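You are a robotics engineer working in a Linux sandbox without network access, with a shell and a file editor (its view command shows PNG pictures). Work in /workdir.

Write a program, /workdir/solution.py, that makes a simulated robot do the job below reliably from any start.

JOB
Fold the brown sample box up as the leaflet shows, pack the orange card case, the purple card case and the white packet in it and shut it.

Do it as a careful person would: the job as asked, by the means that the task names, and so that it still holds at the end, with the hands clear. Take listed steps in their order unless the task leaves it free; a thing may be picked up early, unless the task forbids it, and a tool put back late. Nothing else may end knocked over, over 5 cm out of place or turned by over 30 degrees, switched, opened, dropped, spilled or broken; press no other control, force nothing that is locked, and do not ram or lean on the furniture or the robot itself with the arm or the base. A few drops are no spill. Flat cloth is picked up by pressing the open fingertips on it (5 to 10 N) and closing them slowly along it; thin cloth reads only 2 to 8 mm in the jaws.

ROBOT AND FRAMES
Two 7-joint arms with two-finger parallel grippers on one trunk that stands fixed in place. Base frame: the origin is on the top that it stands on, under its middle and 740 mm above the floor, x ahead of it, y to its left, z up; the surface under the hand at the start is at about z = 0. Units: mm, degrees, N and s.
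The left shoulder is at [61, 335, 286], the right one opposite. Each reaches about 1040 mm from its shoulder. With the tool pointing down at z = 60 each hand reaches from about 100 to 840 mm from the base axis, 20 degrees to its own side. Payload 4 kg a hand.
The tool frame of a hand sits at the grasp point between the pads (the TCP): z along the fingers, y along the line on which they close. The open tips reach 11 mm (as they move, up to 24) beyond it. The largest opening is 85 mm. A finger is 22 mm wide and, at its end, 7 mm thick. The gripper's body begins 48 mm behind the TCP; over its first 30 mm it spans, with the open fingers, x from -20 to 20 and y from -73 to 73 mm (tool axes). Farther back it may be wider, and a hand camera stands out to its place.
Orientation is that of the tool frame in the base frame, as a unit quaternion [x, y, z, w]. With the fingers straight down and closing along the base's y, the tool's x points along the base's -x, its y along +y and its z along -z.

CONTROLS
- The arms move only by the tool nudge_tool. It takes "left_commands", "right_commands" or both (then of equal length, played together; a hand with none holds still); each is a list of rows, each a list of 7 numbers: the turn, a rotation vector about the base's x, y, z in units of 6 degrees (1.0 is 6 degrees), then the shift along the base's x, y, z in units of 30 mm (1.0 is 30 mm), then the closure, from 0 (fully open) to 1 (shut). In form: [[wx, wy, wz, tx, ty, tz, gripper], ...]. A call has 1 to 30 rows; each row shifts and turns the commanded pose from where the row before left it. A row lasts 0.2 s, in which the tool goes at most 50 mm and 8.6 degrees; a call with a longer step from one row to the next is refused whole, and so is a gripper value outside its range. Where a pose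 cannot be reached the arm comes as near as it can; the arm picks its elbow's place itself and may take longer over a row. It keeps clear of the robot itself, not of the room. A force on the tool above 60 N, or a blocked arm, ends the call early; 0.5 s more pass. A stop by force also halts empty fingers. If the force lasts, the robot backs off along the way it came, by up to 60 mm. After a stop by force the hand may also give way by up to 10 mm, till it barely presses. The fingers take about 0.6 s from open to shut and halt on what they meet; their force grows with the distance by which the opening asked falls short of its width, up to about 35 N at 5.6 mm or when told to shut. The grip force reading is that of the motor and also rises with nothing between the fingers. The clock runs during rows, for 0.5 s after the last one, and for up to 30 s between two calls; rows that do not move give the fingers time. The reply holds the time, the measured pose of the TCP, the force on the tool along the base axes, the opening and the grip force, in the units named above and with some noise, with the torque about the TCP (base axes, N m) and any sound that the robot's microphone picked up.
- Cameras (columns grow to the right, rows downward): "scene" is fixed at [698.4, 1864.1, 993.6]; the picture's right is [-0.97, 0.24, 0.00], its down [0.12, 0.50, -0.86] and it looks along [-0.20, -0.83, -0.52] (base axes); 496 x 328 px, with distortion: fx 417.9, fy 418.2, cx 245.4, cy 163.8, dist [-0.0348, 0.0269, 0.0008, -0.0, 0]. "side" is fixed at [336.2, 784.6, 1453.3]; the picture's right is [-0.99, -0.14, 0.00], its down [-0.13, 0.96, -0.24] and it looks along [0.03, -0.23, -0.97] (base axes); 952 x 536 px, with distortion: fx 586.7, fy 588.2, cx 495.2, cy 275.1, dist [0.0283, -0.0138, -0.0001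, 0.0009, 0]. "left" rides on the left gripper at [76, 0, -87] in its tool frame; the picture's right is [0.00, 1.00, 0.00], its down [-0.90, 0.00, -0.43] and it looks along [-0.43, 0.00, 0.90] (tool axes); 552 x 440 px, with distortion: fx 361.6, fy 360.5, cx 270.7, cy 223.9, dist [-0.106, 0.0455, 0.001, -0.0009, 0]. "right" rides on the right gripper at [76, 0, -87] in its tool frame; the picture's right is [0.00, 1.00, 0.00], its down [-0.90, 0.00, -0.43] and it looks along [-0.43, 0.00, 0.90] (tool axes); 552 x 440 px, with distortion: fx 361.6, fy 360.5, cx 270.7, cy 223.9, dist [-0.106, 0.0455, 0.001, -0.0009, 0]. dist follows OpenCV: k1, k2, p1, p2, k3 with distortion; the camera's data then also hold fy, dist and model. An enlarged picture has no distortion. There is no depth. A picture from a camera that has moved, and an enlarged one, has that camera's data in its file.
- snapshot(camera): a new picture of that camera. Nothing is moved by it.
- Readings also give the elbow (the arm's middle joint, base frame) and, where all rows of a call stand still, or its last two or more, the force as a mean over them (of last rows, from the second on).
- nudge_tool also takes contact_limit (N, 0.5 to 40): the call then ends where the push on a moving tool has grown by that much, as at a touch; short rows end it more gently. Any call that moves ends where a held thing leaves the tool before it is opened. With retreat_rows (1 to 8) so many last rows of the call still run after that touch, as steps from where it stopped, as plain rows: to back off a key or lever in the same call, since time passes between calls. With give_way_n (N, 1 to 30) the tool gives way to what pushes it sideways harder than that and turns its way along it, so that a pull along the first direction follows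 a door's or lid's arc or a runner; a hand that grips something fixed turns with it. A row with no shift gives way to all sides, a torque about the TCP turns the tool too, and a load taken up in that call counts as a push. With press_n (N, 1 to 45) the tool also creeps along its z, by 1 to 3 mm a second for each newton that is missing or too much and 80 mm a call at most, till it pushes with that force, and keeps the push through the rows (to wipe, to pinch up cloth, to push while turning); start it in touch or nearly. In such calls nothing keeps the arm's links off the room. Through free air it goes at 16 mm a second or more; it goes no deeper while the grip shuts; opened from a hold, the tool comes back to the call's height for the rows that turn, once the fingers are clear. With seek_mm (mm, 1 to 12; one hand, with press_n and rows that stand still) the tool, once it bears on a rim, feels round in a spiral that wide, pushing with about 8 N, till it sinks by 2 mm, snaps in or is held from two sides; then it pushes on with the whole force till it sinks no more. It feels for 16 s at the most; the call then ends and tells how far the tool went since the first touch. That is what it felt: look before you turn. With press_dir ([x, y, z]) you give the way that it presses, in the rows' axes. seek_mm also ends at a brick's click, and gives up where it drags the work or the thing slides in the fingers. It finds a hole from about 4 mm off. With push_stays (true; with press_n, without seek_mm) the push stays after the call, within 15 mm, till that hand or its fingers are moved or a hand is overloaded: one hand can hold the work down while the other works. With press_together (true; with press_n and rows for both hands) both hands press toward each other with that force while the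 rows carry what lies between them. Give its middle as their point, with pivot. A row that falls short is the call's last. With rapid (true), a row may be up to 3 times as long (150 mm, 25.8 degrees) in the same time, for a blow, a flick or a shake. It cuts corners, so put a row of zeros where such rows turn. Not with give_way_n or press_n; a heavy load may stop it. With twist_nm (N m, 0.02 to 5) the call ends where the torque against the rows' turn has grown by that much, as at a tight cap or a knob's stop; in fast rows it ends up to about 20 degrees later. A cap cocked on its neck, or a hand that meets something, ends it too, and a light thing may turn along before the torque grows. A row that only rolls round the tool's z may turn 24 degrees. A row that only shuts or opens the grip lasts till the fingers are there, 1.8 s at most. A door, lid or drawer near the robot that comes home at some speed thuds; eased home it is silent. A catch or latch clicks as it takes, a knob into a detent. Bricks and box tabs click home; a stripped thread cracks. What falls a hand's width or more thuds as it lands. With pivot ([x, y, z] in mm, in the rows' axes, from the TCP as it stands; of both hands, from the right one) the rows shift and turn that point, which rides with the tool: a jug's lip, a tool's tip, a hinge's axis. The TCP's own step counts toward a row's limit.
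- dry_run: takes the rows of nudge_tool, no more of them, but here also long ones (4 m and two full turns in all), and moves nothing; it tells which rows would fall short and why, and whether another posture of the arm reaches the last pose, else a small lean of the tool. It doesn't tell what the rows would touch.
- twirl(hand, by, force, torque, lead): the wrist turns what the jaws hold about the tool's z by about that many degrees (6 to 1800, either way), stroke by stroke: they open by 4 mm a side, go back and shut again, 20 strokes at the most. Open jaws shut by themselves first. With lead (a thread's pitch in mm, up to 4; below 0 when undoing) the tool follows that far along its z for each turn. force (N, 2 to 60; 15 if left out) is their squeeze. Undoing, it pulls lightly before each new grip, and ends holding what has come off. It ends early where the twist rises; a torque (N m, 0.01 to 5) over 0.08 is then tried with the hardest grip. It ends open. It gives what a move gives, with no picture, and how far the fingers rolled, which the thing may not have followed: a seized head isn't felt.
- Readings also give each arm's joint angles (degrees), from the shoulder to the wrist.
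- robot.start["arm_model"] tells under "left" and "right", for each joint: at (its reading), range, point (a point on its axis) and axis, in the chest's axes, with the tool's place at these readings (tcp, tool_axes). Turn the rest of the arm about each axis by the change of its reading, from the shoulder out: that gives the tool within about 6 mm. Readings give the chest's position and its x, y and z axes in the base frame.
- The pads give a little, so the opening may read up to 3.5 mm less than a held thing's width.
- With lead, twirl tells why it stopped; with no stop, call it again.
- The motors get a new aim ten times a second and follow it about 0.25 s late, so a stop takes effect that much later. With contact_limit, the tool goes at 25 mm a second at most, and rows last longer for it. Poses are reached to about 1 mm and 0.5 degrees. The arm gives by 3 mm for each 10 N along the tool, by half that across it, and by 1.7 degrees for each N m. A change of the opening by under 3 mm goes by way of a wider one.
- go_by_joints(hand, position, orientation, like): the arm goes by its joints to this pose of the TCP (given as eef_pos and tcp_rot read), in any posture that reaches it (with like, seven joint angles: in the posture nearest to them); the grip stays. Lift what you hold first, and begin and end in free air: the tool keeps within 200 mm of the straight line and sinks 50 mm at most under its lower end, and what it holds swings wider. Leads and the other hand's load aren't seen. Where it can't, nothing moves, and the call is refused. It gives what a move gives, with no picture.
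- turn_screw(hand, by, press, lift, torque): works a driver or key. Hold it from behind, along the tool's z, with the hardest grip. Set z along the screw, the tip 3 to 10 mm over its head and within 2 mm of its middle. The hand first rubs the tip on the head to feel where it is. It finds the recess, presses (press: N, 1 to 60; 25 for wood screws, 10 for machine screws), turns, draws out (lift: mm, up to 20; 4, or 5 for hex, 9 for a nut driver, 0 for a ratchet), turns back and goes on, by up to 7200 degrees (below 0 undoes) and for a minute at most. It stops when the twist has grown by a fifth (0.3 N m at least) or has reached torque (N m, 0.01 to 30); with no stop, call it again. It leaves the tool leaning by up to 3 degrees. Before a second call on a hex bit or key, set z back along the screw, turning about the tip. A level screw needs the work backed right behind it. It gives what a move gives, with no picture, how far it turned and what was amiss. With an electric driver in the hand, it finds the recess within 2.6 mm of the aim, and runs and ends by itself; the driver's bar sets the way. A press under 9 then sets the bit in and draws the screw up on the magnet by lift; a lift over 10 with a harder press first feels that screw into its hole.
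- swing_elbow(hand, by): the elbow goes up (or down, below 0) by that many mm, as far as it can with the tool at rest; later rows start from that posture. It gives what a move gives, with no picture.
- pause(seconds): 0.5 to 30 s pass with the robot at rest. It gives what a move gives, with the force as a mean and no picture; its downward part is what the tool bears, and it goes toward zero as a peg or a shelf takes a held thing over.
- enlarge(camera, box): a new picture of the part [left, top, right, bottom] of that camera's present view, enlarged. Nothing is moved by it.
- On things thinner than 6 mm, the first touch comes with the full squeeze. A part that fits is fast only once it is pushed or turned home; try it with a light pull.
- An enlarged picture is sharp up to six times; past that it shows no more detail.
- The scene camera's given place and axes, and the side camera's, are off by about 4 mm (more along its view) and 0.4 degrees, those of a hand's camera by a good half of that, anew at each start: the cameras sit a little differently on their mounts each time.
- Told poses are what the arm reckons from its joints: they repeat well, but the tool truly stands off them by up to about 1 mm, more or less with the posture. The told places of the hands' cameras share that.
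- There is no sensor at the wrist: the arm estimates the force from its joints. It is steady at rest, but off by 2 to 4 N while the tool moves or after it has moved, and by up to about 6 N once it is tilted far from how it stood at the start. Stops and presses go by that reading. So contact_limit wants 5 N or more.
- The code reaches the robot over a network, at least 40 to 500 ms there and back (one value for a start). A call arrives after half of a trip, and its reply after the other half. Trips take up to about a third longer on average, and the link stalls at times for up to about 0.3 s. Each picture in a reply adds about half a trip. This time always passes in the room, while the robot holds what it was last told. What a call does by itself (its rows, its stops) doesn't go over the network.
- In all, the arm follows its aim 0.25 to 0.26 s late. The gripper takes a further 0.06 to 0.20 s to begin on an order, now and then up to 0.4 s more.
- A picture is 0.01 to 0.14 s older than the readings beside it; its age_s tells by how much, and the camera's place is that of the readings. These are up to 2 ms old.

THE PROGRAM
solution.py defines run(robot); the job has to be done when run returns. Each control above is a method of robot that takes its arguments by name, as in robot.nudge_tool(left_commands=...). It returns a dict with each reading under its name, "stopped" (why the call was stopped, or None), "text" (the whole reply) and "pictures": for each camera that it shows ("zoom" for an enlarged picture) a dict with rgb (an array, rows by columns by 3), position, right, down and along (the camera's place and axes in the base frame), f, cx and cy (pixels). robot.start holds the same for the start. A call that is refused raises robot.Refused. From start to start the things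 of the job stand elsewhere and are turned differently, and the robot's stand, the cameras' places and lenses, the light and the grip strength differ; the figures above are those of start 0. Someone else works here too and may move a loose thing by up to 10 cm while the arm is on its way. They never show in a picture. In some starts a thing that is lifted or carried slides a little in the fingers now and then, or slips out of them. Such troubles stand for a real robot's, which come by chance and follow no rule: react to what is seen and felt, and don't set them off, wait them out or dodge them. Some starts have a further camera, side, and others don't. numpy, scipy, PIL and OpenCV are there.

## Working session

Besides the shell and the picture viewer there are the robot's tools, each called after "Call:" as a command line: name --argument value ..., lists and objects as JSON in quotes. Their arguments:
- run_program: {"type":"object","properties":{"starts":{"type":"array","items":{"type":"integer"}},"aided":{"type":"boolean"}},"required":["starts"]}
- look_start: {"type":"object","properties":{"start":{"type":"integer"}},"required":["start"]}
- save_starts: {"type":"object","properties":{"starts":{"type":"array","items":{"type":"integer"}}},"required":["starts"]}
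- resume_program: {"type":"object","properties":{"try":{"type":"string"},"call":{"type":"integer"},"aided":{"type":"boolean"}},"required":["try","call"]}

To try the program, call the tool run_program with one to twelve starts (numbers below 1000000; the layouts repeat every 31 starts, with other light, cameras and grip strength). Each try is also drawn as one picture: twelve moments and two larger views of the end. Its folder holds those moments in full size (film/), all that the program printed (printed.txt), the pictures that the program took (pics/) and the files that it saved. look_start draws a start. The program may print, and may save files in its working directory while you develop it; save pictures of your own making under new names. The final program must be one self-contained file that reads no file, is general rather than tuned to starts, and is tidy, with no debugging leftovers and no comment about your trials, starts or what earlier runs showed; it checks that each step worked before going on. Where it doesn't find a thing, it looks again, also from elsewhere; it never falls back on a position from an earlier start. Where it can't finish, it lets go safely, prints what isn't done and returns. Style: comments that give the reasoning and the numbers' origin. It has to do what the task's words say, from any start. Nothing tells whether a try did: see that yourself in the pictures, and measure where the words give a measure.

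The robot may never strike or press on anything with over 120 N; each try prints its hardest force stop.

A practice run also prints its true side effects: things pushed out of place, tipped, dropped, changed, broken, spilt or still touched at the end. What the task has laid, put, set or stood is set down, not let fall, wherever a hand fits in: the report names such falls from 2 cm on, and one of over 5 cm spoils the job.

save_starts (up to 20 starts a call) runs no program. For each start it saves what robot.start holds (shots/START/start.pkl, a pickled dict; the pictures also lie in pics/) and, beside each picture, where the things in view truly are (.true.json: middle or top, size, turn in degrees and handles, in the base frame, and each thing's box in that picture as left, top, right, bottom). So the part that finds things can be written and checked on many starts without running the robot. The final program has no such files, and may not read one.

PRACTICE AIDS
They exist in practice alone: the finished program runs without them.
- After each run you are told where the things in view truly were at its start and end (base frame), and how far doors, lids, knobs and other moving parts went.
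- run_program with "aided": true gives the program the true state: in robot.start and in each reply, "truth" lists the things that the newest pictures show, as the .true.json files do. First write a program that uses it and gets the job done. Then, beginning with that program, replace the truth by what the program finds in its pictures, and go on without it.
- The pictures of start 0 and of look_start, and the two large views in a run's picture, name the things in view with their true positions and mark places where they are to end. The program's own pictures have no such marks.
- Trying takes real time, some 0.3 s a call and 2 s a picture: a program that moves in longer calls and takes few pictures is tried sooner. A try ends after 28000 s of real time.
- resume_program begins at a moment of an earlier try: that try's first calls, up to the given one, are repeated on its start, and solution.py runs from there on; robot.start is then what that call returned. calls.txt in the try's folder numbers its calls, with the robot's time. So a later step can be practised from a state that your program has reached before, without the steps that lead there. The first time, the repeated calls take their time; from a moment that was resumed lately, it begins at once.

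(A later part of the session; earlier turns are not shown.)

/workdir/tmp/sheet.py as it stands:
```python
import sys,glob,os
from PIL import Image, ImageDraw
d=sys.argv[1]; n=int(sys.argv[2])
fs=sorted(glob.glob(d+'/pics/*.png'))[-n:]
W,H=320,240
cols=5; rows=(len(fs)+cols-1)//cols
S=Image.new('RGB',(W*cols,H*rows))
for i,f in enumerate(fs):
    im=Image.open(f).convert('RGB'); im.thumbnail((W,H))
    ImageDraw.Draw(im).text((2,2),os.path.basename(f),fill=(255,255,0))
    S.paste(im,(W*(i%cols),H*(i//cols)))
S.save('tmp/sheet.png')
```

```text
truly, parts that move: brown sample box left front ear turns from 90 (shut) to 0 (open) degrees: -0 at the start, -33.7 to 142.7 on the way, 89.6 at the end; brown sample box inner wall turns from 90 (shut) to 0 (open) degrees: -0 at the start, -0 to 103.2 on the way, 91.8 at the end; brown sample box wall top turns from 90 (shut) to 0 (open) degrees: -0 at the start, -0 to 88.7 on the way, 88.7 at the end; brown sample box left side turns from 90 (shut) to 0 (open) degrees: 0 at the start, 0 to 147 on the way, 89.1 at the end; brown sample box front wall turns from 90 (shut) to 0 (open) degrees: -0 at the start, -0 to 90.6 on the way, 89.4 at the end; brown sample box left back ear turns from 90 (shut) to 0 (open) degrees: 0 at the start, -33.8 to 154.5 on the way, 89.3 at the end; brown sample box right side turns from 90 (shut) to 0 (open) degrees: 0 at the start, 0 to 146.7 on the way, 90 at the end; brown sample box back wall turns from 90 (shut) to 0 (open) degrees: -0 at the start, -0.5 to 90.6 on the way, 87.1 at the end
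The box is folded, packed and shut.

start 316: the program ran to its end; ended at 845 s after 471 calls; force stops 0; side effects: none; picture: runs/102_start316/film.png
truly, at the start (base frame, mm): brown sample box middle [264.0, 451.0, 2.0], turned -153.0 degrees; orange card case middle [592.0, 567.0, 9.0], turned 63.0 degrees; brown sample box inside top [264.0, 450.0, 3.0], turned -153.0 degrees; purple card case middle [768.0, 249.0, 9.0], turned 47.0 degrees; white packet middle [628.0, 430.0, 10.0], turned -18.0 degrees; leaflet middle [433.0, -26.0, 133.0], turned -135.0 degrees; brown sample box lid flap middle [387.0, 214.0, 2.0], turned to 0.0 degrees (shut 90.0, open 0.0); brown sample box right lid wing middle [231.0, 224.0, 2.0], turned to 0.0 degrees (shut 90.0, open 0.0); brown sample box left front ear middle [347.0, 604.0, 2.0], turned to -0.0 degrees (shut 90.0, open 0.0); brown sample box lid middle [348.0, 289.0, 2.0], turned to -0.0 degrees (shut 90.0, open 0.0); brown sample box left side middle [392.0, 518.0, 2.0], turned to 0.0 degrees (shut 90.0, open 0.0); brown sample box left back ear middle [435.0, 435.0, 2.0], turned to 0.0 degrees (shut 90.0, open 0.0); brown sample box front wall middle [220.0, 535.0, 2.0], turned to -0.0 degrees (shut 90.0, open 0.0); brown sample box wall top middle [208.0, 558.0, 2.0], turned to -0.0 degrees (shut 90.0, open 0.0); brown sample box inner wall middle [197.0, 580.0, 2.0], turned to -0.0 degrees (shut 90.0, open 0.0); brown sample box left lid wing middle [468.0, 348.0, 2.0], turned to 0.0 degrees (shut 90.0, open 0.0)
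truly, at the end (base frame, mm): brown sample box middle [336.0, 339.0, 2.0], turned -55.0 degrees; orange card case middle [302.0, 392.0, 12.0], turned -56.0 degrees; brown sample box inside top [338.0, 340.0, 3.0], turned -55.0 degrees; purple card case middle [375.0, 288.0, 12.0], turned -55.0 degrees; white packet middle [342.0, 343.0, 13.0], turned 124.0 degrees; brown sample box wall top middle [280.0, 300.0, 47.0], turned to 87.0 degrees (shut 90.0, open 0.0); brown sample box lid flap middle [287.0, 305.0, 28.0], turned to 86.2 degrees (shut 90.0, open 0.0); brown sample box inner wall middle [283.0, 302.0, 25.0], turned to 92.4 degrees (shut 90.0, open 0.0); brown sample box front wall middle [277.0, 298.0, 24.0], turned to 89.4 degrees (shut 90.0, open 0.0); brown sample box lid middle [342.0, 343.0, 46.0], turned to 92.9 degrees (shut 90.0, open 0.0); brown sample box back wall middle [396.0, 380.0, 24.0], turned to 87.1 degrees (shut 90.0, open 0.0); brown sample box right front ear middle [333.0, 224.0, 24.0], turned to 89.6 degrees (shut 90.0, open 0.0); brown sample box left front ear middle [227.0, 377.0, 24.0], turned to 89.6 degrees (shut 90.0, open 0.0); brown sample box left back ear middle [338.0, 457.0, 24.0], turned to 89.4 degrees (shut 90.0, open 0.0); brown sample box right back ear middle [447.0, 299.0, 24.0], turned to 89.3 degrees (shut 90.0, open 0.0); brown sample box right lid wing middle [407.0, 245.0, 29.0], turned to 87.6 degrees (shut 90.0, open 0.0)
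truly, parts that move: brown sample box lid flap turns from 90 (shut) to 0 (open) degrees: 0 at the start, 0 to 98.2 on the way, 86.2 at the end; brown sample box right lid wing turns from 90 (shut) to 0 (open) degrees: 0 at the start, 0 to 88.2 on the way, 87.6 at the end; brown sample box left front ear turns from 90 (shut) to 0 (open) degrees: -0 at the start, -34.4 to 143.9 on the way, 89.6 at the end; brown sample box lid turns from 90 (shut) to 0 (open) degrees: -0 at the start, -0.2 to 92.9 on the way, 92.9 at the end; brown sample box left side turns from 90 (shut) to 0 (open) degrees: 0 at the start, 0 to 129 on the way, 90.1 at the end; brown sample box left back ear turns from 90 (shut) to 0 (open) degrees: 0 at the start, -34.5 to 172 on the way, 89.4 at the end; brown sample box front wall turns from 90 (shut) to 0 (open) degrees: -0 at the start, -0 to 90.6 on the way, 89.4 at the end; brown sample box wall top turns from 90 (shut) to 0 (open) degrees: -0 at the start, -0 to 87.3 on the way, 87 at the end
The box is folded, packed and shut.

start 317: the program ran to its end; ended at 936 s after 664 calls; force stops 0; side effects: none; picture: runs/102_start317/film.png
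truly, at the start (base frame, mm): brown sample box middle [259.0, -411.0, 2.0], turned -54.0 degrees; orange card case middle [107.0, -51.0, 9.0], turned -44.0 degrees; brown sample box inside top [261.0, -410.0, 3.0], turned -54.0 degrees; purple card case middle [166.0, -138.0, 9.0], turned -13.0 degrees; white packet middle [299.0, 54.0, 10.0], turned -118.0 degrees; brown sample box right back ear middle [420.0, -472.0, 2.0], turned to 0.0 degrees (shut 90.0, open 0.0); brown sample box right side middle [344.0, -528.0, 2.0], turned to 0.0 degrees (shut 90.0, open 0.0); brown sample box right lid wing middle [489.0, -410.0, 2.0], turned to 0.0 degrees (shut 90.0, open 0.0); leaflet middle [720.0, -263.0, 133.0], turned -55.0 degrees; brown sample box lid flap middle [476.0, -253.0, 2.0], turned to 0.0 degrees (shut 90.0, open 0.0); brown sample box right front ear middle [266.0, -584.0, 2.0], turned to -0.0 degrees (shut 90.0, open 0.0); brown sample box back wall middle [336.0, -356.0, 2.0], turned to -0.0 degrees (shut 90.0, open 0.0); brown sample box lid middle [408.0, -303.0, 2.0], turned to -0.0 degrees (shut 90.0, open 0.0); brown sample box left lid wing middle [331.0, -193.0, 2.0], turned to 0.0 degrees (shut 90.0, open 0.0); brown sample box front wall middle [183.0, -466.0, 2.0], turned to -0.0 degrees (shut 90.0, open 0.0); brown sample box wall top middle [162.0, -481.0, 2.0], turned to -0.0 degrees (shut 90.0, open 0.0)
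truly, at the end (base frame, mm): brown sample box middle [405.0, -217.0, 2.0], turned 71.0 degrees; orange card case middle [394.0, -279.0, 12.0], turned -108.0 degrees; brown sample box inside top [404.0, -217.0, 3.0], turned 71.0 degrees; purple card case middle [438.0, -163.0, 12.0], turned 70.0 degrees; white packet middle [405.0, -218.0, 13.0], turned -109.0 degrees; brown sample box wall top middle [470.0, -240.0, 47.0], turned to 85.5 degrees (shut 90.0, open 0.0); brown sample box lid flap middle [462.0, -237.0, 40.0], turned to 91.0 degrees (shut 90.0, open 0.0); brown sample box lid middle [399.0, -215.0, 52.0], turned to 87.4 degrees (shut 90.0, open 0.0); brown sample box inner wall middle [467.0, -239.0, 25.0], turned to 93.6 degrees (shut 90.0, open 0.0); brown sample box front wall middle [473.0, -241.0, 24.0], turned to 89.3 degrees (shut 90.0, open 0.0); brown sample box back wall middle [337.0, -193.0, 24.0], turned to 87.7 degrees (shut 90.0, open 0.0); brown sample box left front ear middle [439.0, -328.0, 24.0], turned to 89.6 degrees (shut 90.0, open 0.0); brown sample box right front ear middle [501.0, -152.0, 25.0], turned to 89.6 degrees (shut 90.0, open 0.0); brown sample box right lid wing middle [446.0, -90.0, 55.0], turned to -10.0 degrees (shut 90.0, open 0.0); brown sample box left lid wing middle [364.0, -328.0, 36.0], turned to 87.5 degrees (shut 90.0, open 0.0); brown sample box right back ear middle [373.0, -104.0, 24.0], turned to 89.4 degrees (shut 90.0, open 0.0)
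truly, parts that move: brown sample box right back ear turns from 90 (shut) to 0 (open) degrees: 0 at the start, -33 to 142.5 on the way, 89.4 at the end; brown sample box right side turns from 90 (shut) to 0 (open) degrees: 0 at the start, 0 to 147.9 on the way, 88.9 at the end; brown sample box right lid wing turns from 90 (shut) to 0 (open) degrees: 0 at the start, -10 to 87.8 on the way, -10 at the end; brown sample box lid flap turns from 90 (shut) to 0 (open) degrees: 0 at the start, 0 to 101.9 on the way, 91 at the end; brown sample box right front ear turns from 90 (shut) to 0 (open) degrees: -0 at the start, -32.9 to 132.3 on the way, 89.6 at the end; brown sample box back wall turns from 90 (shut) to 0 (open) degrees: -0 at the start, -0.4 to 91.9 on the way, 87.7 at the end; brown sample box lid turns from 90 (shut) to 0 (open) degrees: -0 at the start, -0.2 to 87.4 on the way, 87.4 at the end; brown sample box left lid wing turns from 90 (shut) to 0 (open) degrees: 0 at the start, 0 to 87.5 on the way, 87.5 at the end
The box is folded, packed and shut.

start 319: the program ran to its end; ended at 575 s after 434 calls; force stops 0; side effects: none; picture: runs/102_start319/film.png
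truly, at the start (base frame, mm): brown sample box middle [214.0, 57.0, 2.0], turned 128.0 degrees; orange card case middle [412.0, -226.0, 9.0], turned -156.0 degrees; brown sample box inside top [212.0, 56.0, 3.0], turned 128.0 degrees; purple card case middle [166.0, -409.0, 9.0], turned 37.0 degrees; white packet middle [275.0, -226.0, 10.0], turned 37.0 degrees; brown sample box left front ear middle [378.0, 2.0, 2.0], turned to -0.0 degrees (shut 90.0, open 0.0); brown sample box left side middle [302.0, -57.0, 2.0], turned to 0.0 degrees (shut 90.0, open 0.0); brown sample box inner wall middle [329.0, 146.0, 2.0], turned to -0.0 degrees (shut 90.0, open 0.0); brown sample box wall top middle [309.0, 131.0, 2.0], turned to -0.0 degrees (shut 90.0, open 0.0); brown sample box front wall middle [288.0, 115.0, 2.0], turned to -0.0 degrees (shut 90.0, open 0.0); brown sample box left back ear middle [227.0, -114.0, 2.0], turned to 0.0 degrees (shut 90.0, open 0.0)
truly, at the end (base frame, mm): brown sample box middle [446.0, -209.0, 2.0], turned 60.0 degrees; orange card case middle [413.0, -262.0, 12.0], turned -120.0 degrees; brown sample box inside top [445.0, -208.0, 3.0], turned 60.0 degrees; purple card case middle [477.0, -153.0, 12.0], turned 60.0 degrees; white packet middle [441.0, -206.0, 13.0], turned 60.0 degrees; brown sample box wall top middle [505.0, -243.0, 47.0], turned to 89.2 degrees (shut 90.0, open 0.0); brown sample box lid flap middle [499.0, -239.0, 28.0], turned to 85.3 degrees (shut 90.0, open 0.0); brown sample box inner wall middle [502.0, -241.0, 25.0], turned to 91.0 degrees (shut 90.0, open 0.0); brown sample box front wall middle [508.0, -245.0, 24.0], turned to 89.4 degrees (shut 90.0, open 0.0); brown sample box lid middle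 [440.0, -205.0, 46.0], turned to 93.1 degrees (shut 90.0, open 0.0); brown sample box back wall middle [383.0, -172.0, 24.0], turned to 87.2 degrees (shut 90.0, open 0.0); brown sample box left front ear middle [459.0, -324.0, 24.0], turned to 89.6 degrees (shut 90.0, open 0.0); brown sample box right front ear middle [552.0, -162.0, 24.0], turned to 89.6 degrees (shut 90.0, open 0.0); brown sample box right back ear middle [435.0, -91.0, 24.0], turned to 89.4 degrees (shut 90.0, open 0.0); brown sample box left back ear middle [339.0, -258.0, 24.0], turned to 89.3 degrees (shut 90.0, open 0.0); brown sample box left lid wing middle [384.0, -309.0, 29.0], turned to 87.7 degrees (shut 90.0, open 0.0)
truly, parts that move: brown sample box left front ear turns from 90 (shut) to 0 (open) degrees: -0 at the start, -33.4 to 146.1 on the way, 89.6 at the end; brown sample box left side turns from 90 (shut) to 0 (open) degrees: 0 at the start, 0 to 147.8 on the way, 89.2 at the end; brown sample box inner wall turns from 90 (shut) to 0 (open) degrees: -0 at the start, -0 to 102.8 on the way, 91 at the end; brown sample box wall top turns from 90 (shut) to 0 (open) degrees: -0 at the start, -0 to 89.2 on the way, 89.2 at the end; brown sample box front wall turns from 90 (shut) to 0 (open) degrees: -0 at the start, -0 to 90.6 on the way, 89.4 at the end; brown sample box left back ear turns from 90 (shut) to 0 (open) degrees: 0 at the start, -33.4 to 151.8 on the way, 89.3 at the end; brown sample box back wall turns from 90 (shut) to 0 (open) degrees: -0 at the start, -0.4 to 90.6 on the way, 87.2 at the end; brown sample box right side turns from 90 (shut) to 0 (open) degrees: 0 at the start, 0 to 147.5 on the way, 89.9 at the end
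The box is folded, packed and shut.

start 320: the program ran to its end; ended at 735 s after 403 calls; force stops 0; side effects: none; picture: runs/102_start320/film.png
truly, at the start (base frame, mm): brown sample box middle [234.0, -35.0, 2.0], turned 150.0 degrees; orange card case middle [290.0, -375.0, 9.0], turned -168.0 degrees; brown sample box inside top [233.0, -36.0, 3.0], turned 150.0 degrees; purple card case middle [430.0, -339.0, 9.0], turned -47.0 degrees; white packet middle [271.0, -569.0, 10.0], turned -104.0 degrees; brown sample box left front ear middle [407.0, -22.0, 2.0], turned to -0.0 degrees (shut 90.0, open 0.0); brown sample box left side middle [359.0, -106.0, 2.0], turned to 0.0 degrees (shut 90.0, open 0.0); brown sample box front wall middle [280.0, 47.0, 2.0], turned to -0.0 degrees (shut 90.0, open 0.0); brown sample box wall top middle [293.0, 70.0, 2.0], turned to -0.0 degrees (shut 90.0, open 0.0); brown sample box inner wall middle [306.0, 92.0, 2.0], turned to -0.0 degrees (shut 90.0, open 0.0); brown sample box left back ear middle [313.0, -187.0, 2.0], turned to 0.0 degrees (shut 90.0, open 0.0); brown sample box back wall middle [187.0, -117.0, 2.0], turned to -0.0 degrees (shut 90.0, open 0.0); brown sample box right front ear middle [156.0, 120.0, 2.0], turned to -0.0 degrees (shut 90.0, open 0.0); brown sample box right side middle [108.0, 36.0, 2.0], turned to 0.0 degrees (shut 90.0, open 0.0); brown sample box left lid wing middle [258.0, -263.0, 2.0], turned to 0.0 degrees (shut 90.0, open 0.0); brown sample box lid middle [143.0, -194.0, 2.0], turned to -0.0 degrees (shut 90.0, open 0.0)
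truly, at the end (base frame, mm): brown sample box middle [448.0, -208.0, 2.0], turned 60.0 degrees; orange card case middle [414.0, -261.0, 12.0], turned -120.0 degrees; brown sample box inside top [446.0, -207.0, 3.0], turned 60.0 degrees; purple card case middle [477.0, -153.0, 12.0], turned -120.0 degrees; white packet middle [443.0, -205.0, 13.0], turned 61.0 degrees; brown sample box wall top middle [507.0, -242.0, 47.0], turned to 88.3 degrees (shut 90.0, open 0.0); brown sample box lid flap middle [501.0, -238.0, 28.0], turned to 85.0 degrees (shut 90.0, open 0.0); brown sample box inner wall middle [505.0, -240.0, 25.0], turned to 92.2 degrees (shut 90.0, open 0.0); brown sample box front wall middle [510.0, -244.0, 24.0], turned to 89.4 degrees (shut 90.0, open 0.0); brown sample box lid middle [442.0, -205.0, 46.0], turned to 93.0 degrees (shut 90.0, open 0.0); brown sample box back wall middle [385.0, -172.0, 24.0], turned to 87.1 degrees (shut 90.0, open 0.0); brown sample box right front ear middle [553.0, -161.0, 24.0], turned to 89.6 degrees (shut 90.0, open 0.0); brown sample box left front ear middle [461.0, -323.0, 24.0], turned to 89.6 degrees (shut 90.0, open 0.0); brown sample box right back ear middle [436.0, -91.0, 24.0], turned to 89.4 degrees (shut 90.0, open 0.0); brown sample box left back ear middle [341.0, -258.0, 24.0], turned to 89.3 degrees (shut 90.0, open 0.0); brown sample box right lid wing middle [502.0, -104.0, 29.0], turned to 87.6 degrees (shut 90.0, open 0.0)
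truly, parts that move: brown sample box left front ear turns from 90 (shut) to 0 (open) degrees: -0 at the start, -33.7 to 143.3 on the way, 89.6 at the end; brown sample box left side turns from 90 (shut) to 0 (open) degrees: 0 at the start, 0 to 147.5 on the way, 89.4 at the end; brown sample box front wall turns from 90 (shut) to 0 (open) degrees: -0 at the start, -0 to 90.6 on the way, 89.4 at the end; brown sample box wall top turns from 90 (shut) to 0 (open) degrees: -0 at the start, -0 to 88.3 on the way, 88.3 at the end; brown sample box inner wall turns from 90 (shut) to 0 (open) degrees: -0 at the start, -0 to 103.1 on the way, 92.2 at the end; brown sample box left back ear turns from 90 (shut) to 0 (open) degrees: 0 at the start, -33.7 to 150.4 on the way, 89.3 at the end; brown sample box back wall turns from 90 (shut) to 0 (open) degrees: -0 at the start, -0.3 to 90.6 on the way, 87.1 at the end; brown sample box right front ear turns from 90 (shut) to 0 (open) degrees: -0 at the start, -31.6 to 139.8 on the way, 89.6 at the end
The box is folded, packed and shut.

start 322: the program ran to its end; ended at 763 s after 550 calls; force stops 0; side effects: none; picture: runs/102_start322/film.png
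truly, at the start (base frame, mm): brown sample box middle [131.0, 122.0, 2.0], turned 124.0 degrees; orange card case middle [273.0, -137.0, 9.0], turned -88.0 degrees; brown sample box inside top [130.0, 121.0, 3.0], turned 124.0 degrees; purple card case middle [234.0, -395.0, 9.0], turned -13.0 degrees; white packet middle [32.0, -211.0, 10.0], turned -155.0 degrees; brown sample box left front ear middle [292.0, 56.0, 2.0], turned to -0.0 degrees (shut 90.0, open 0.0)
truly, at the end (base frame, mm): brown sample box middle [355.0, -150.0, 2.0], turned 77.0 degrees; orange card case middle [339.0, -212.0, 12.0], turned -103.0 degrees; brown sample box inside top [354.0, -150.0, 3.0], turned 77.0 degrees; purple card case middle [369.0, -89.0, 12.0], turned -103.0 degrees; white packet middle [353.0, -149.0, 13.0], turned -102.0 degrees; brown sample box wall top middle [422.0, -166.0, 47.0], turned to 88.3 degrees (shut 90.0, open 0.0); brown sample box lid flap middle [415.0, -164.0, 28.0], turned to 85.1 degrees (shut 90.0, open 0.0); brown sample box inner wall middle [419.0, -165.0, 25.0], turned to 92.3 degrees (shut 90.0, open 0.0); brown sample box front wall middle [425.0, -167.0, 24.0], turned to 89.4 degrees (shut 90.0, open 0.0); brown sample box lid middle [348.0, -149.0, 46.0], turned to 92.9 degrees (shut 90.0, open 0.0); brown sample box back wall middle [285.0, -134.0, 24.0], turned to 87.1 degrees (shut 90.0, open 0.0); brown sample box right front ear middle [443.0, -75.0, 24.0], turned to 89.6 degrees (shut 90.0, open 0.0); brown sample box left front ear middle [401.0, -256.0, 24.0], turned to 89.6 degrees (shut 90.0, open 0.0); brown sample box right back ear middle [311.0, -41.0, 24.0], turned to 89.4 degrees (shut 90.0, open 0.0); brown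 sample box left back ear middle [267.0, -228.0, 24.0], turned to 89.4 degrees (shut 90.0, open 0.0); brown sample box right lid wing middle [378.0, -35.0, 29.0], turned to 87.6 degrees (shut 90.0, open 0.0)
truly, parts that move: brown sample box left front ear turns from 90 (shut) to 0 (open) degrees: -0 at the start, -32.4 to 135.7 on the way, 89.6 at the end; brown sample box left side turns from 90 (shut) to 0 (open) degrees: 0 at the start, 0 to 146.7 on the way, 90 at the end; brown sample box left back ear turns from 90 (shut) to 0 (open) degrees: 0 at the start, -32.4 to 153 on the way, 89.4 at the end; brown sample box left lid wing turns from 90 (shut) to 0 (open) degrees: 0 at the start, 0 to 88.4 on the way, 87.7 at the end; brown sample box back wall turns from 90 (shut) to 0 (open) degrees: -0 at the start, -0.2 to 90.5 on the way, 87.1 at the end; brown sample box front wall turns from 90 (shut) to 0 (open) degrees: -0 at the start, -0 to 90.6 on the way, 89.4 at the end; brown sample box wall top turns from 90 (shut) to 0 (open) degrees: -0 at the start, -0 to 88.3 on the way, 88.3 at the end; brown sample box lid turns from 90 (shut) to 0 (open) degrees: -0 at the start, -0.2 to 92.9 on the way, 92.9 at the end
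The box is folded, packed and shut.

start 329: the program ran to its end; ended at 564 s after 397 calls; force stops 0; side effects: none; picture: runs/102_start329/film.png
truly, at the start (base frame, mm): brown sample box middle [341.0, 428.0, 2.0], turned -103.0 degrees; orange card case middle [404.0, 661.0, 9.0], turned 68.0 degrees; brown sample box inside top [342.0, 428.0, 3.0], turned -103.0 degrees; purple card case middle [748.0, 500.0, 9.0], turned 0.0 degrees; white packet middle [686.0, 295.0, 10.0], turned 133.0 degrees; leaflet middle [501.0, 17.0, 133.0], turned -140.0 degrees; brown sample box left side middle [374.0, 568.0, 2.0], turned to 0.0 degrees (shut 90.0, open 0.0); brown sample box left back ear middle [465.0, 546.0, 2.0], turned to 0.0 degrees (shut 90.0, open 0.0); brown sample box left front ear middle [280.0, 591.0, 2.0], turned to -0.0 degrees (shut 90.0, open 0.0); brown sample box left lid wing middle [553.0, 515.0, 2.0], turned to 0.0 degrees (shut 90.0, open 0.0); brown sample box right back ear middle [398.0, 266.0, 2.0], turned to 0.0 degrees (shut 90.0, open 0.0); brown sample box right lid wing middle [490.0, 254.0, 2.0], turned to 0.0 degrees (shut 90.0, open 0.0); brown sample box back wall middle [432.0, 406.0, 2.0], turned to -0.0 degrees (shut 90.0, open 0.0); brown sample box right side middle [307.0, 288.0, 2.0], turned to 0.0 degrees (shut 90.0, open 0.0); brown sample box front wall middle [249.0, 450.0, 2.0], turned to -0.0 degrees (shut 90.0, open 0.0); brown sample box wall top middle [224.0, 456.0, 2.0], turned to -0.0 degrees (shut 90.0, open 0.0)
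truly, at the end (base frame, mm): brown sample box middle [338.0, 346.0, 2.0], turned 143.0 degrees; orange card case middle [387.0, 306.0, 12.0], turned 143.0 degrees; brown sample box inside top [337.0, 345.0, 3.0], turned 143.0 degrees; purple card case middle [287.0, 382.0, 12.0], turned 143.0 degrees; white packet middle [335.0, 342.0, 13.0], turned 143.0 degrees; brown sample box wall top middle [379.0, 401.0, 47.0], turned to 87.1 degrees (shut 90.0, open 0.0); brown sample box lid flap middle [375.0, 395.0, 28.0], turned to 86.2 degrees (shut 90.0, open 0.0); brown sample box lid middle [334.0, 341.0, 46.0], turned to 92.9 degrees (shut 90.0, open 0.0); brown sample box inner wall middle [377.0, 398.0, 25.0], turned to 92.4 degrees (shut 90.0, open 0.0); brown sample box front wall middle [381.0, 404.0, 24.0], turned to 89.4 degrees (shut 90.0, open 0.0); brown sample box back wall middle [295.0, 288.0, 24.0], turned to 87.1 degrees (shut 90.0, open 0.0); brown sample box right front ear middle [305.0, 457.0, 24.0], turned to 89.6 degrees (shut 90.0, open 0.0); brown sample box left front ear middle [454.0, 345.0, 24.0], turned to 89.6 degrees (shut 90.0, open 0.0); brown sample box left back ear middle [374.0, 234.0, 24.0], turned to 89.4 degrees (shut 90.0, open 0.0); brown sample box right back ear middle [220.0, 349.0, 24.0], turned to 89.4 degrees (shut 90.0, open 0.0); brown sample box right lid wing middle [242.0, 413.0, 29.0], turned to 87.6 degrees (shut 90.0, open 0.0)
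truly, parts that move: brown sample box left side turns from 90 (shut) to 0 (open) degrees: 0 at the start, 0 to 147.5 on the way, 89.8 at the end; brown sample box left back ear turns from 90 (shut) to 0 (open) degrees: 0 at the start, -32.3 to 140.4 on the way, 89.4 at the end; brown sample box left front ear turns from 90 (shut) to 0 (open) degrees: -0 at the start, -32 to 145.3 on the way, 89.6 at the end; brown sample box left lid wing turns from 90 (shut) to 0 (open) degrees: 0 at the start, 0 to 88.1 on the way, 88 at the end; brown sample box right back ear turns from 90 (shut) to 0 (open) degrees: 0 at the start, -33.1 to 152.1 on the way, 89.4 at the end; brown sample box right lid wing turns from 90 (shut) to 0 (open) degrees: 0 at the start, 0 to 87.9 on the way, 87.6 at the end; brown sample box back wall turns from 90 (shut) to 0 (open) degrees: -0 at the start, -0.5 to 90.6 on the way, 87.1 at the end; brown sample box right side turns from 90 (shut) to 0 (open) degrees: 0 at the start, 0 to 148 on the way, 89.8 at the end
The box is folded, packed and shut.

start 330: the program ran to its end; ended at 666 s after 434 calls; force stops 0; side effects: none; picture: runs/102_start330/film.png
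truly, at the start (base frame, mm): brown sample box middle [293.0, 392.0, 2.0], turned -141.0 degrees; orange card case middle [445.0, 657.0, 9.0], turned -14.0 degrees; brown sample box inside top [294.0, 390.0, 3.0], turned -141.0 degrees; purple card case middle [672.0, 292.0, 9.0], turned -179.0 degrees; white packet middle [621.0, 541.0, 10.0], turned -128.0 degrees; leaflet middle [495.0, -4.0, 133.0], turned -136.0 degrees; brown sample box left side middle [405.0, 482.0, 2.0], turned to 0.0 degrees (shut 90.0, open 0.0); brown sample box left front ear middle [344.0, 557.0, 2.0], turned to -0.0 degrees (shut 90.0, open 0.0); brown sample box left back ear middle [464.0, 409.0, 2.0], turned to 0.0 degrees (shut 90.0, open 0.0); brown sample box right lid wing middle [305.0, 163.0, 2.0], turned to 0.0 degrees (shut 90.0, open 0.0); brown sample box lid flap middle [461.0, 183.0, 2.0], turned to 0.0 degrees (shut 90.0, open 0.0); brown sample box lid middle [408.0, 249.0, 2.0], turned to -0.0 degrees (shut 90.0, open 0.0); brown sample box left lid wing middle [514.0, 331.0, 2.0], turned to 0.0 degrees (shut 90.0, open 0.0); brown sample box right back ear middle [240.0, 228.0, 2.0], turned to 0.0 degrees (shut 90.0, open 0.0); brown sample box front wall middle [234.0, 465.0, 2.0], turned to -0.0 degrees (shut 90.0, open 0.0); brown sample box wall top middle [217.0, 485.0, 2.0], turned to -0.0 degrees (shut 90.0, open 0.0)
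truly, at the end (base frame, mm): brown sample box middle [310.0, 282.0, 2.0], turned -63.0 degrees; orange card case middle [341.0, 226.0, 12.0], turned 118.0 degrees; brown sample box inside top [312.0, 283.0, 3.0], turned -63.0 degrees; purple card case middle [284.0, 338.0, 12.0], turned 117.0 degrees; white packet middle [315.0, 285.0, 13.0], turned -62.0 degrees; brown sample box wall top middle [249.0, 250.0, 47.0], turned to 86.6 degrees (shut 90.0, open 0.0); brown sample box lid flap middle [257.0, 254.0, 28.0], turned to 86.0 degrees (shut 90.0, open 0.0); brown sample box inner wall middle [253.0, 252.0, 25.0], turned to 93.0 degrees (shut 90.0, open 0.0); brown sample box lid middle [317.0, 285.0, 46.0], turned to 92.9 degrees (shut 90.0, open 0.0); brown sample box front wall middle [246.0, 249.0, 24.0], turned to 89.4 degrees (shut 90.0, open 0.0); brown sample box back wall middle [375.0, 315.0, 24.0], turned to 87.1 degrees (shut 90.0, open 0.0); brown sample box right front ear middle [292.0, 168.0, 24.0], turned to 89.6 degrees (shut 90.0, open 0.0); brown sample box left front ear middle [207.0, 333.0, 24.0], turned to 89.6 degrees (shut 90.0, open 0.0); brown sample box right back ear middle [415.0, 228.0, 24.0], turned to 89.4 degrees (shut 90.0, open 0.0); brown sample box left back ear middle [327.0, 399.0, 24.0], turned to 89.4 degrees (shut 90.0, open 0.0); brown sample box right lid wing middle [368.0, 179.0, 30.0], turned to 87.7 degrees (shut 90.0, open 0.0)
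truly, parts that move: brown sample box left side turns from 90 (shut) to 0 (open) degrees: 0 at the start, 0 to 147.2 on the way, 89.8 at the end; brown sample box left front ear turns from 90 (shut) to 0 (open) degrees: -0 at the start, -32.2 to 143.9 on the way, 89.6 at the end; brown sample box left back ear turns from 90 (shut) to 0 (open) degrees: 0 at the start, -32.4 to 143.3 on the way, 89.4 at the end; brown sample box right lid wing turns from 90 (shut) to 0 (open) degrees: 0 at the start, 0 to 88.1 on the way, 87.7 at the end; brown sample box lid flap turns from 90 (shut) to 0 (open) degrees: 0 at the start, 0 to 98.2 on the way, 86 at the end; brown sample box lid turns from 90 (shut) to 0 (open) degrees: -0 at the start, -0.2 to 92.9 on the way, 92.9 at the end; brown sample box left lid wing turns from 90 (shut) to 0 (open) degrees: 0 at the start, 0 to 88 on the way, 87.6 at the end; brown sample box right back ear turns from 90 (shut) to 0 (open) degrees: 0 at the start, -34.1 to 151.1 on the way, 89.4 at the end
The box is folded, packed and shut.

start 335: the program ran to its end; ended at 691 s after 503 calls; force stops 0; side effects: none; picture: runs/102_start335/film.png
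truly, at the start (base frame, mm): brown sample box middle [281.0, 428.0, 2.0], turned -152.0 degrees; orange card case middle [521.0, 689.0, 9.0], turned -35.0 degrees; brown sample box inside top [282.0, 427.0, 3.0], turned -152.0 degrees; purple card case middle [520.0, 530.0, 9.0], turned 105.0 degrees; white packet middle [614.0, 587.0, 10.0], turned 68.0 degrees; leaflet middle [444.0, -26.0, 133.0], turned -139.0 degrees; brown sample box left side middle [408.0, 496.0, 2.0], turned to 0.0 degrees (shut 90.0, open 0.0); brown sample box left back ear middle [452.0, 414.0, 2.0], turned to 0.0 degrees (shut 90.0, open 0.0); brown sample box left front ear middle [363.0, 582.0, 2.0], turned to -0.0 degrees (shut 90.0, open 0.0); brown sample box lid flap middle [408.0, 192.0, 2.0], turned to 0.0 degrees (shut 90.0, open 0.0); brown sample box left lid wing middle [487.0, 328.0, 2.0], turned to 0.0 degrees (shut 90.0, open 0.0); brown sample box back wall middle [326.0, 345.0, 2.0], turned to -0.0 degrees (shut 90.0, open 0.0); brown sample box right lid wing middle [251.0, 201.0, 2.0], turned to 0.0 degrees (shut 90.0, open 0.0); brown sample box front wall middle [237.0, 511.0, 2.0], turned to -0.0 degrees (shut 90.0, open 0.0); brown sample box lid middle [368.0, 267.0, 2.0], turned to -0.0 degrees (shut 90.0, open 0.0); brown sample box wall top middle [225.0, 534.0, 2.0], turned to -0.0 degrees (shut 90.0, open 0.0)
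truly, at the end (base frame, mm): brown sample box middle [337.0, 345.0, 2.0], turned 143.0 degrees; orange card case middle [386.0, 305.0, 12.0], turned -37.0 degrees; brown sample box inside top [336.0, 344.0, 3.0], turned 143.0 degrees; purple card case middle [286.0, 381.0, 12.0], turned -37.0 degrees; white packet middle [333.0, 339.0, 13.0], turned 143.0 degrees; brown sample box wall top middle [378.0, 400.0, 47.0], turned to 87.8 degrees (shut 90.0, open 0.0); brown sample box lid flap middle [374.0, 394.0, 28.0], turned to 85.1 degrees (shut 90.0, open 0.0); brown sample box lid middle [333.0, 340.0, 46.0], turned to 92.9 degrees (shut 90.0, open 0.0); brown sample box inner wall middle [376.0, 398.0, 25.0], turned to 92.8 degrees (shut 90.0, open 0.0); brown sample box front wall middle [380.0, 403.0, 24.0], turned to 89.4 degrees (shut 90.0, open 0.0); brown sample box back wall middle [294.0, 287.0, 24.0], turned to 87.1 degrees (shut 90.0, open 0.0); brown sample box right front ear middle [304.0, 456.0, 24.0], turned to 89.6 degrees (shut 90.0, open 0.0); brown sample box left front ear middle [453.0, 344.0, 24.0], turned to 89.6 degrees (shut 90.0, open 0.0); brown sample box right back ear middle [219.0, 348.0, 24.0], turned to 89.4 degrees (shut 90.0, open 0.0); brown sample box left back ear middle [373.0, 233.0, 24.0], turned to 89.4 degrees (shut 90.0, open 0.0); brown sample box right lid wing middle [240.0, 412.0, 29.0], turned to 87.7 degrees (shut 90.0, open 0.0)
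truly, parts that move: brown sample box left side turns from 90 (shut) to 0 (open) degrees: 0 at the start, 0 to 146.6 on the way, 89.9 at the end; brown sample box left back ear turns from 90 (shut) to 0 (open) degrees: 0 at the start, -34.4 to 140.7 on the way, 89.4 at the end; brown sample box left front ear turns from 90 (shut) to 0 (open) degrees: -0 at the start, -34.3 to 95.3 on the way, 89.6 at the end; brown sample box lid flap turns from 90 (shut) to 0 (open) degrees: 0 at the start, 0 to 99.9 on the way, 85.1 at the end; brown sample box left lid wing turns from 90 (shut) to 0 (open) degrees: 0 at the start, 0 to 88.3 on the way, 87.6 at the end; brown sample box back wall turns from 90 (shut) to 0 (open) degrees: -0 at the start, -0.2 to 90.6 on the way, 87.1 at the end; brown sample box right lid wing turns from 90 (shut) to 0 (open) degrees: 0 at the start, 0 to 88 on the way, 87.7 at the end; brown sample box front wall turns from 90 (shut) to 0 (open) degrees: -0 at the start, -0.2 to 90.6 on the way, 89.4 at the end
The box is folded, packed and shut.

start 339: the program ran to its end; ended at 710 s after 425 calls; force stops 0; side effects: none; picture: runs/102_start339/film.png
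truly, at the start (base frame, mm): brown sample box middle [309.0, 396.0, 2.0], turned -128.0 degrees; orange card case middle [608.0, 644.0, 9.0], turned 83.0 degrees; brown sample box inside top [310.0, 395.0, 3.0], turned -128.0 degrees; purple card case middle [671.0, 285.0, 9.0], turned 42.0 degrees; white packet middle [546.0, 506.0, 10.0], turned 44.0 degrees; leaflet middle [403.0, -49.0, 133.0], turned -140.0 degrees; brown sample box right lid wing middle [373.0, 176.0, 2.0], turned to 0.0 degrees (shut 90.0, open 0.0); brown sample box right back ear middle [294.0, 225.0, 2.0], turned to 0.0 degrees (shut 90.0, open 0.0); brown sample box lid flap middle [520.0, 231.0, 2.0], turned to 0.0 degrees (shut 90.0, open 0.0); brown sample box lid middle [453.0, 283.0, 2.0], turned to -0.0 degrees (shut 90.0, open 0.0); brown sample box left side middle [398.0, 510.0, 2.0], turned to 0.0 degrees (shut 90.0, open 0.0); brown sample box left back ear middle [472.0, 452.0, 2.0], turned to 0.0 degrees (shut 90.0, open 0.0); brown sample box right side middle [220.0, 283.0, 2.0], turned to 0.0 degrees (shut 90.0, open 0.0); brown sample box left front ear middle [322.0, 569.0, 2.0], turned to -0.0 degrees (shut 90.0, open 0.0); brown sample box back wall middle [383.0, 338.0, 2.0], turned to -0.0 degrees (shut 90.0, open 0.0); brown sample box left lid wing middle [538.0, 387.0, 2.0], turned to 0.0 degrees (shut 90.0, open 0.0)
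truly, at the end (base frame, mm): brown sample box middle [337.0, 338.0, 2.0], turned -55.0 degrees; orange card case middle [303.0, 390.0, 12.0], turned -56.0 degrees; brown sample box inside top [339.0, 339.0, 3.0], turned -55.0 degrees; purple card case middle [375.0, 288.0, 12.0], turned -56.0 degrees; white packet middle [344.0, 341.0, 13.0], turned 125.0 degrees; brown sample box wall top middle [281.0, 299.0, 47.0], turned to 86.7 degrees (shut 90.0, open 0.0); brown sample box lid flap middle [288.0, 304.0, 28.0], turned to 86.3 degrees (shut 90.0, open 0.0); brown sample box inner wall middle [284.0, 301.0, 25.0], turned to 92.8 degrees (shut 90.0, open 0.0); brown sample box lid middle [343.0, 342.0, 47.0], turned to 92.8 degrees (shut 90.0, open 0.0); brown sample box front wall middle [278.0, 297.0, 24.0], turned to 89.4 degrees (shut 90.0, open 0.0); brown sample box back wall middle [397.0, 380.0, 24.0], turned to 87.1 degrees (shut 90.0, open 0.0); brown sample box left front ear middle [228.0, 376.0, 24.0], turned to 89.6 degrees (shut 90.0, open 0.0); brown sample box right front ear middle [334.0, 223.0, 24.0], turned to 89.6 degrees (shut 90.0, open 0.0); brown sample box left back ear middle [339.0, 456.0, 24.0], turned to 89.4 degrees (shut 90.0, open 0.0); brown sample box right back ear middle [448.0, 298.0, 24.0], turned to 89.4 degrees (shut 90.0, open 0.0); brown sample box left lid wing middle [274.0, 437.0, 30.0], turned to 87.6 degrees (shut 90.0, open 0.0)
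truly, parts that move: brown sample box right lid wing turns from 90 (shut) to 0 (open) degrees: 0 at the start, 0 to 88.1 on the way, 87.7 at the end; brown sample box right back ear turns from 90 (shut) to 0 (open) degrees: 0 at the start, -40.5 to 172 on the way, 89.4 at the end; brown sample box lid flap turns from 90 (shut) to 0 (open) degrees: 0 at the start, 0 to 96.5 on the way, 86.3 at the end; brown sample box lid turns from 90 (shut) to 0 (open) degrees: -0 at the start, -0.2 to 92.8 on the way, 92.8 at the end; brown sample box left side turns from 90 (shut) to 0 (open) degrees: 0 at the start, 0 to 148.9 on the way, 89.7 at the end; brown sample box left back ear turns from 90 (shut) to 0 (open) degrees: 0 at the start, -35.3 to 169.9 on the way, 89.4 at the end; brown sample box right side turns from 90 (shut) to 0 (open) degrees: 0 at the start, 0 to 150.9 on the way, 90 at the end; brown sample box left front ear turns from 90 (shut) to 0 (open) degrees: -0 at the start, -35.3 to 142.9 on the way, 89.6 at the end
The box is folded, packed and shut.
```

View /workdir/runs/102_start317/film.png

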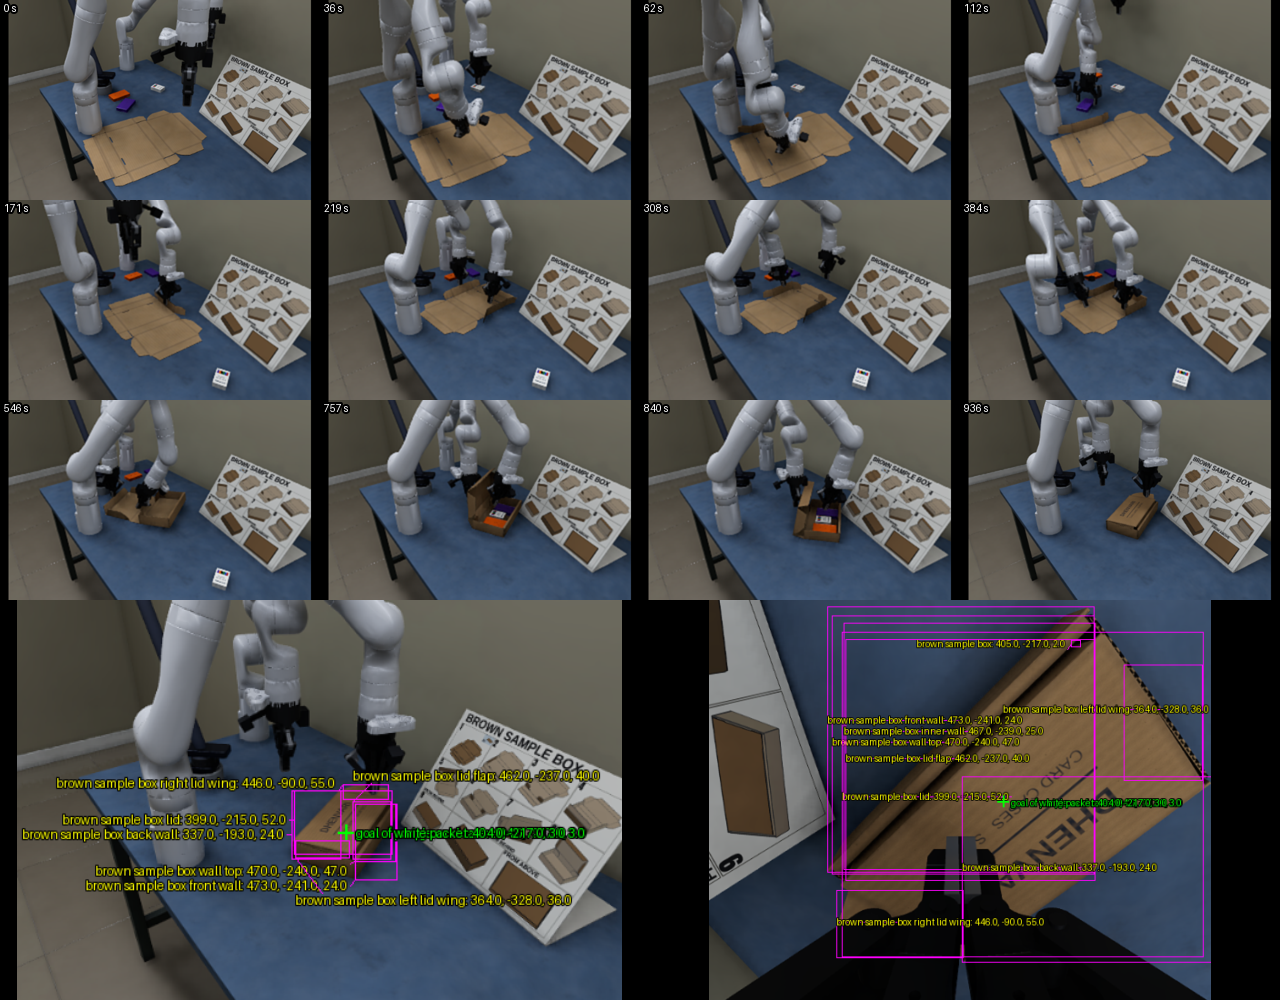

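```bash
cd /workdir && timeout 60 python3 tmp/sheet.py runs/102_start317 35 && tail -130 runs/102_start317/calls.txt | awk '{printf "%s:%s:%s  ", $1,$2,substr($4,1,3)} END{print ""}'
```

```text
535:715.0:enl  536:717.2:nud  537:722.8:nud  538:722.9:enl  539:723.0:sna  540:723.1:sna  541:723.3:enl  542:725.7:nud  543:726.5:nud  544:726.6:enl  545:726.7:sna  546:726.8:sna  547:727.0:enl  548:733.8:nud  549:739.6:nud  550:741.9:nud  551:742.9:nud  552:744.9:nud  553:748.1:nud  554:749.5:nud  555:750.6:nud  556:757.0:nud  557:759.0:nud  558:765.0:nud  559:765.1:enl  560:765.2:sna  561:765.3:sna  562:765.4:enl  563:773.5:nud  564:774.4:swi  565:775.4:nud  566:776.3:swi  567:777.3:nud  568:778.1:swi  569:779.1:nud  570:779.2:enl  571:779.3:sna  572:779.5:sna  573:779.6:enl  574:787.1:nud  575:793.5:nud  576:794.6:swi  577:794.7:enl  578:794.8:sna  579:794.9:sna  580:795.1:enl  581:797.6:nud  582:799.2:nud  583:800.6:nud  584:801.7:nud  585:801.8:enl  586:801.9:sna  587:802.0:sna  588:802.2:enl  589:809.0:nud  590:810.5:swi  591:812.4:nud  592:812.5:enl  593:812.6:sna  594:812.8:sna  595:812.9:enl  596:815.1:nud  597:815.1:enl  598:815.3:sna  599:815.4:sna  600:815.5:enl  601:822.3:nud  602:828.1:nud  603:830.6:nud  604:831.6:nud  605:833.8:nud  606:837.0:nud  607:839.0:nud  608:840.2:nud  609:846.5:nud  610:848.5:nud  611:854.5:nud  612:854.6:enl  613:854.7:sna  614:854.9:sna  615:855.0:enl  616:861.3:nud  617:861.4:enl  618:861.5:sna  619:861.6:sna  620:861.8:enl  621:868.1:nud  622:869.4:swi  623:869.5:enl  624:869.6:sna  625:869.8:sna  626:869.9:enl  627:872.5:nud  628:874.8:nud  629:876.2:nud  630:877.4:nud  631:877.5:enl  632:877.6:sna  633:877.7:sna  634:877.9:enl  635:880.0:nud  636:885.6:nud  637:885.7:enl  638:885.8:sna  639:886.0:sna  640:886.1:enl  641:888.2:nud  642:888.3:enl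  643:888.4:sna  644:888.5:sna  645:888.6:enl  646:895.4:nud  647:899.8:nud  648:902.5:nud  649:903.5:nud  650:905.7:nud  651:908.9:nud  652:911.1:nud  653:912.3:nud  654:918.7:nud  655:920.6:nud  656:926.6:nud  657:926.7:enl  658:926.9:sna  659:927.0:sna  660:927.1:enl  661:933.2:nud  662:934.4:swi  663:935.4:nud  664:936.3:swi  
```

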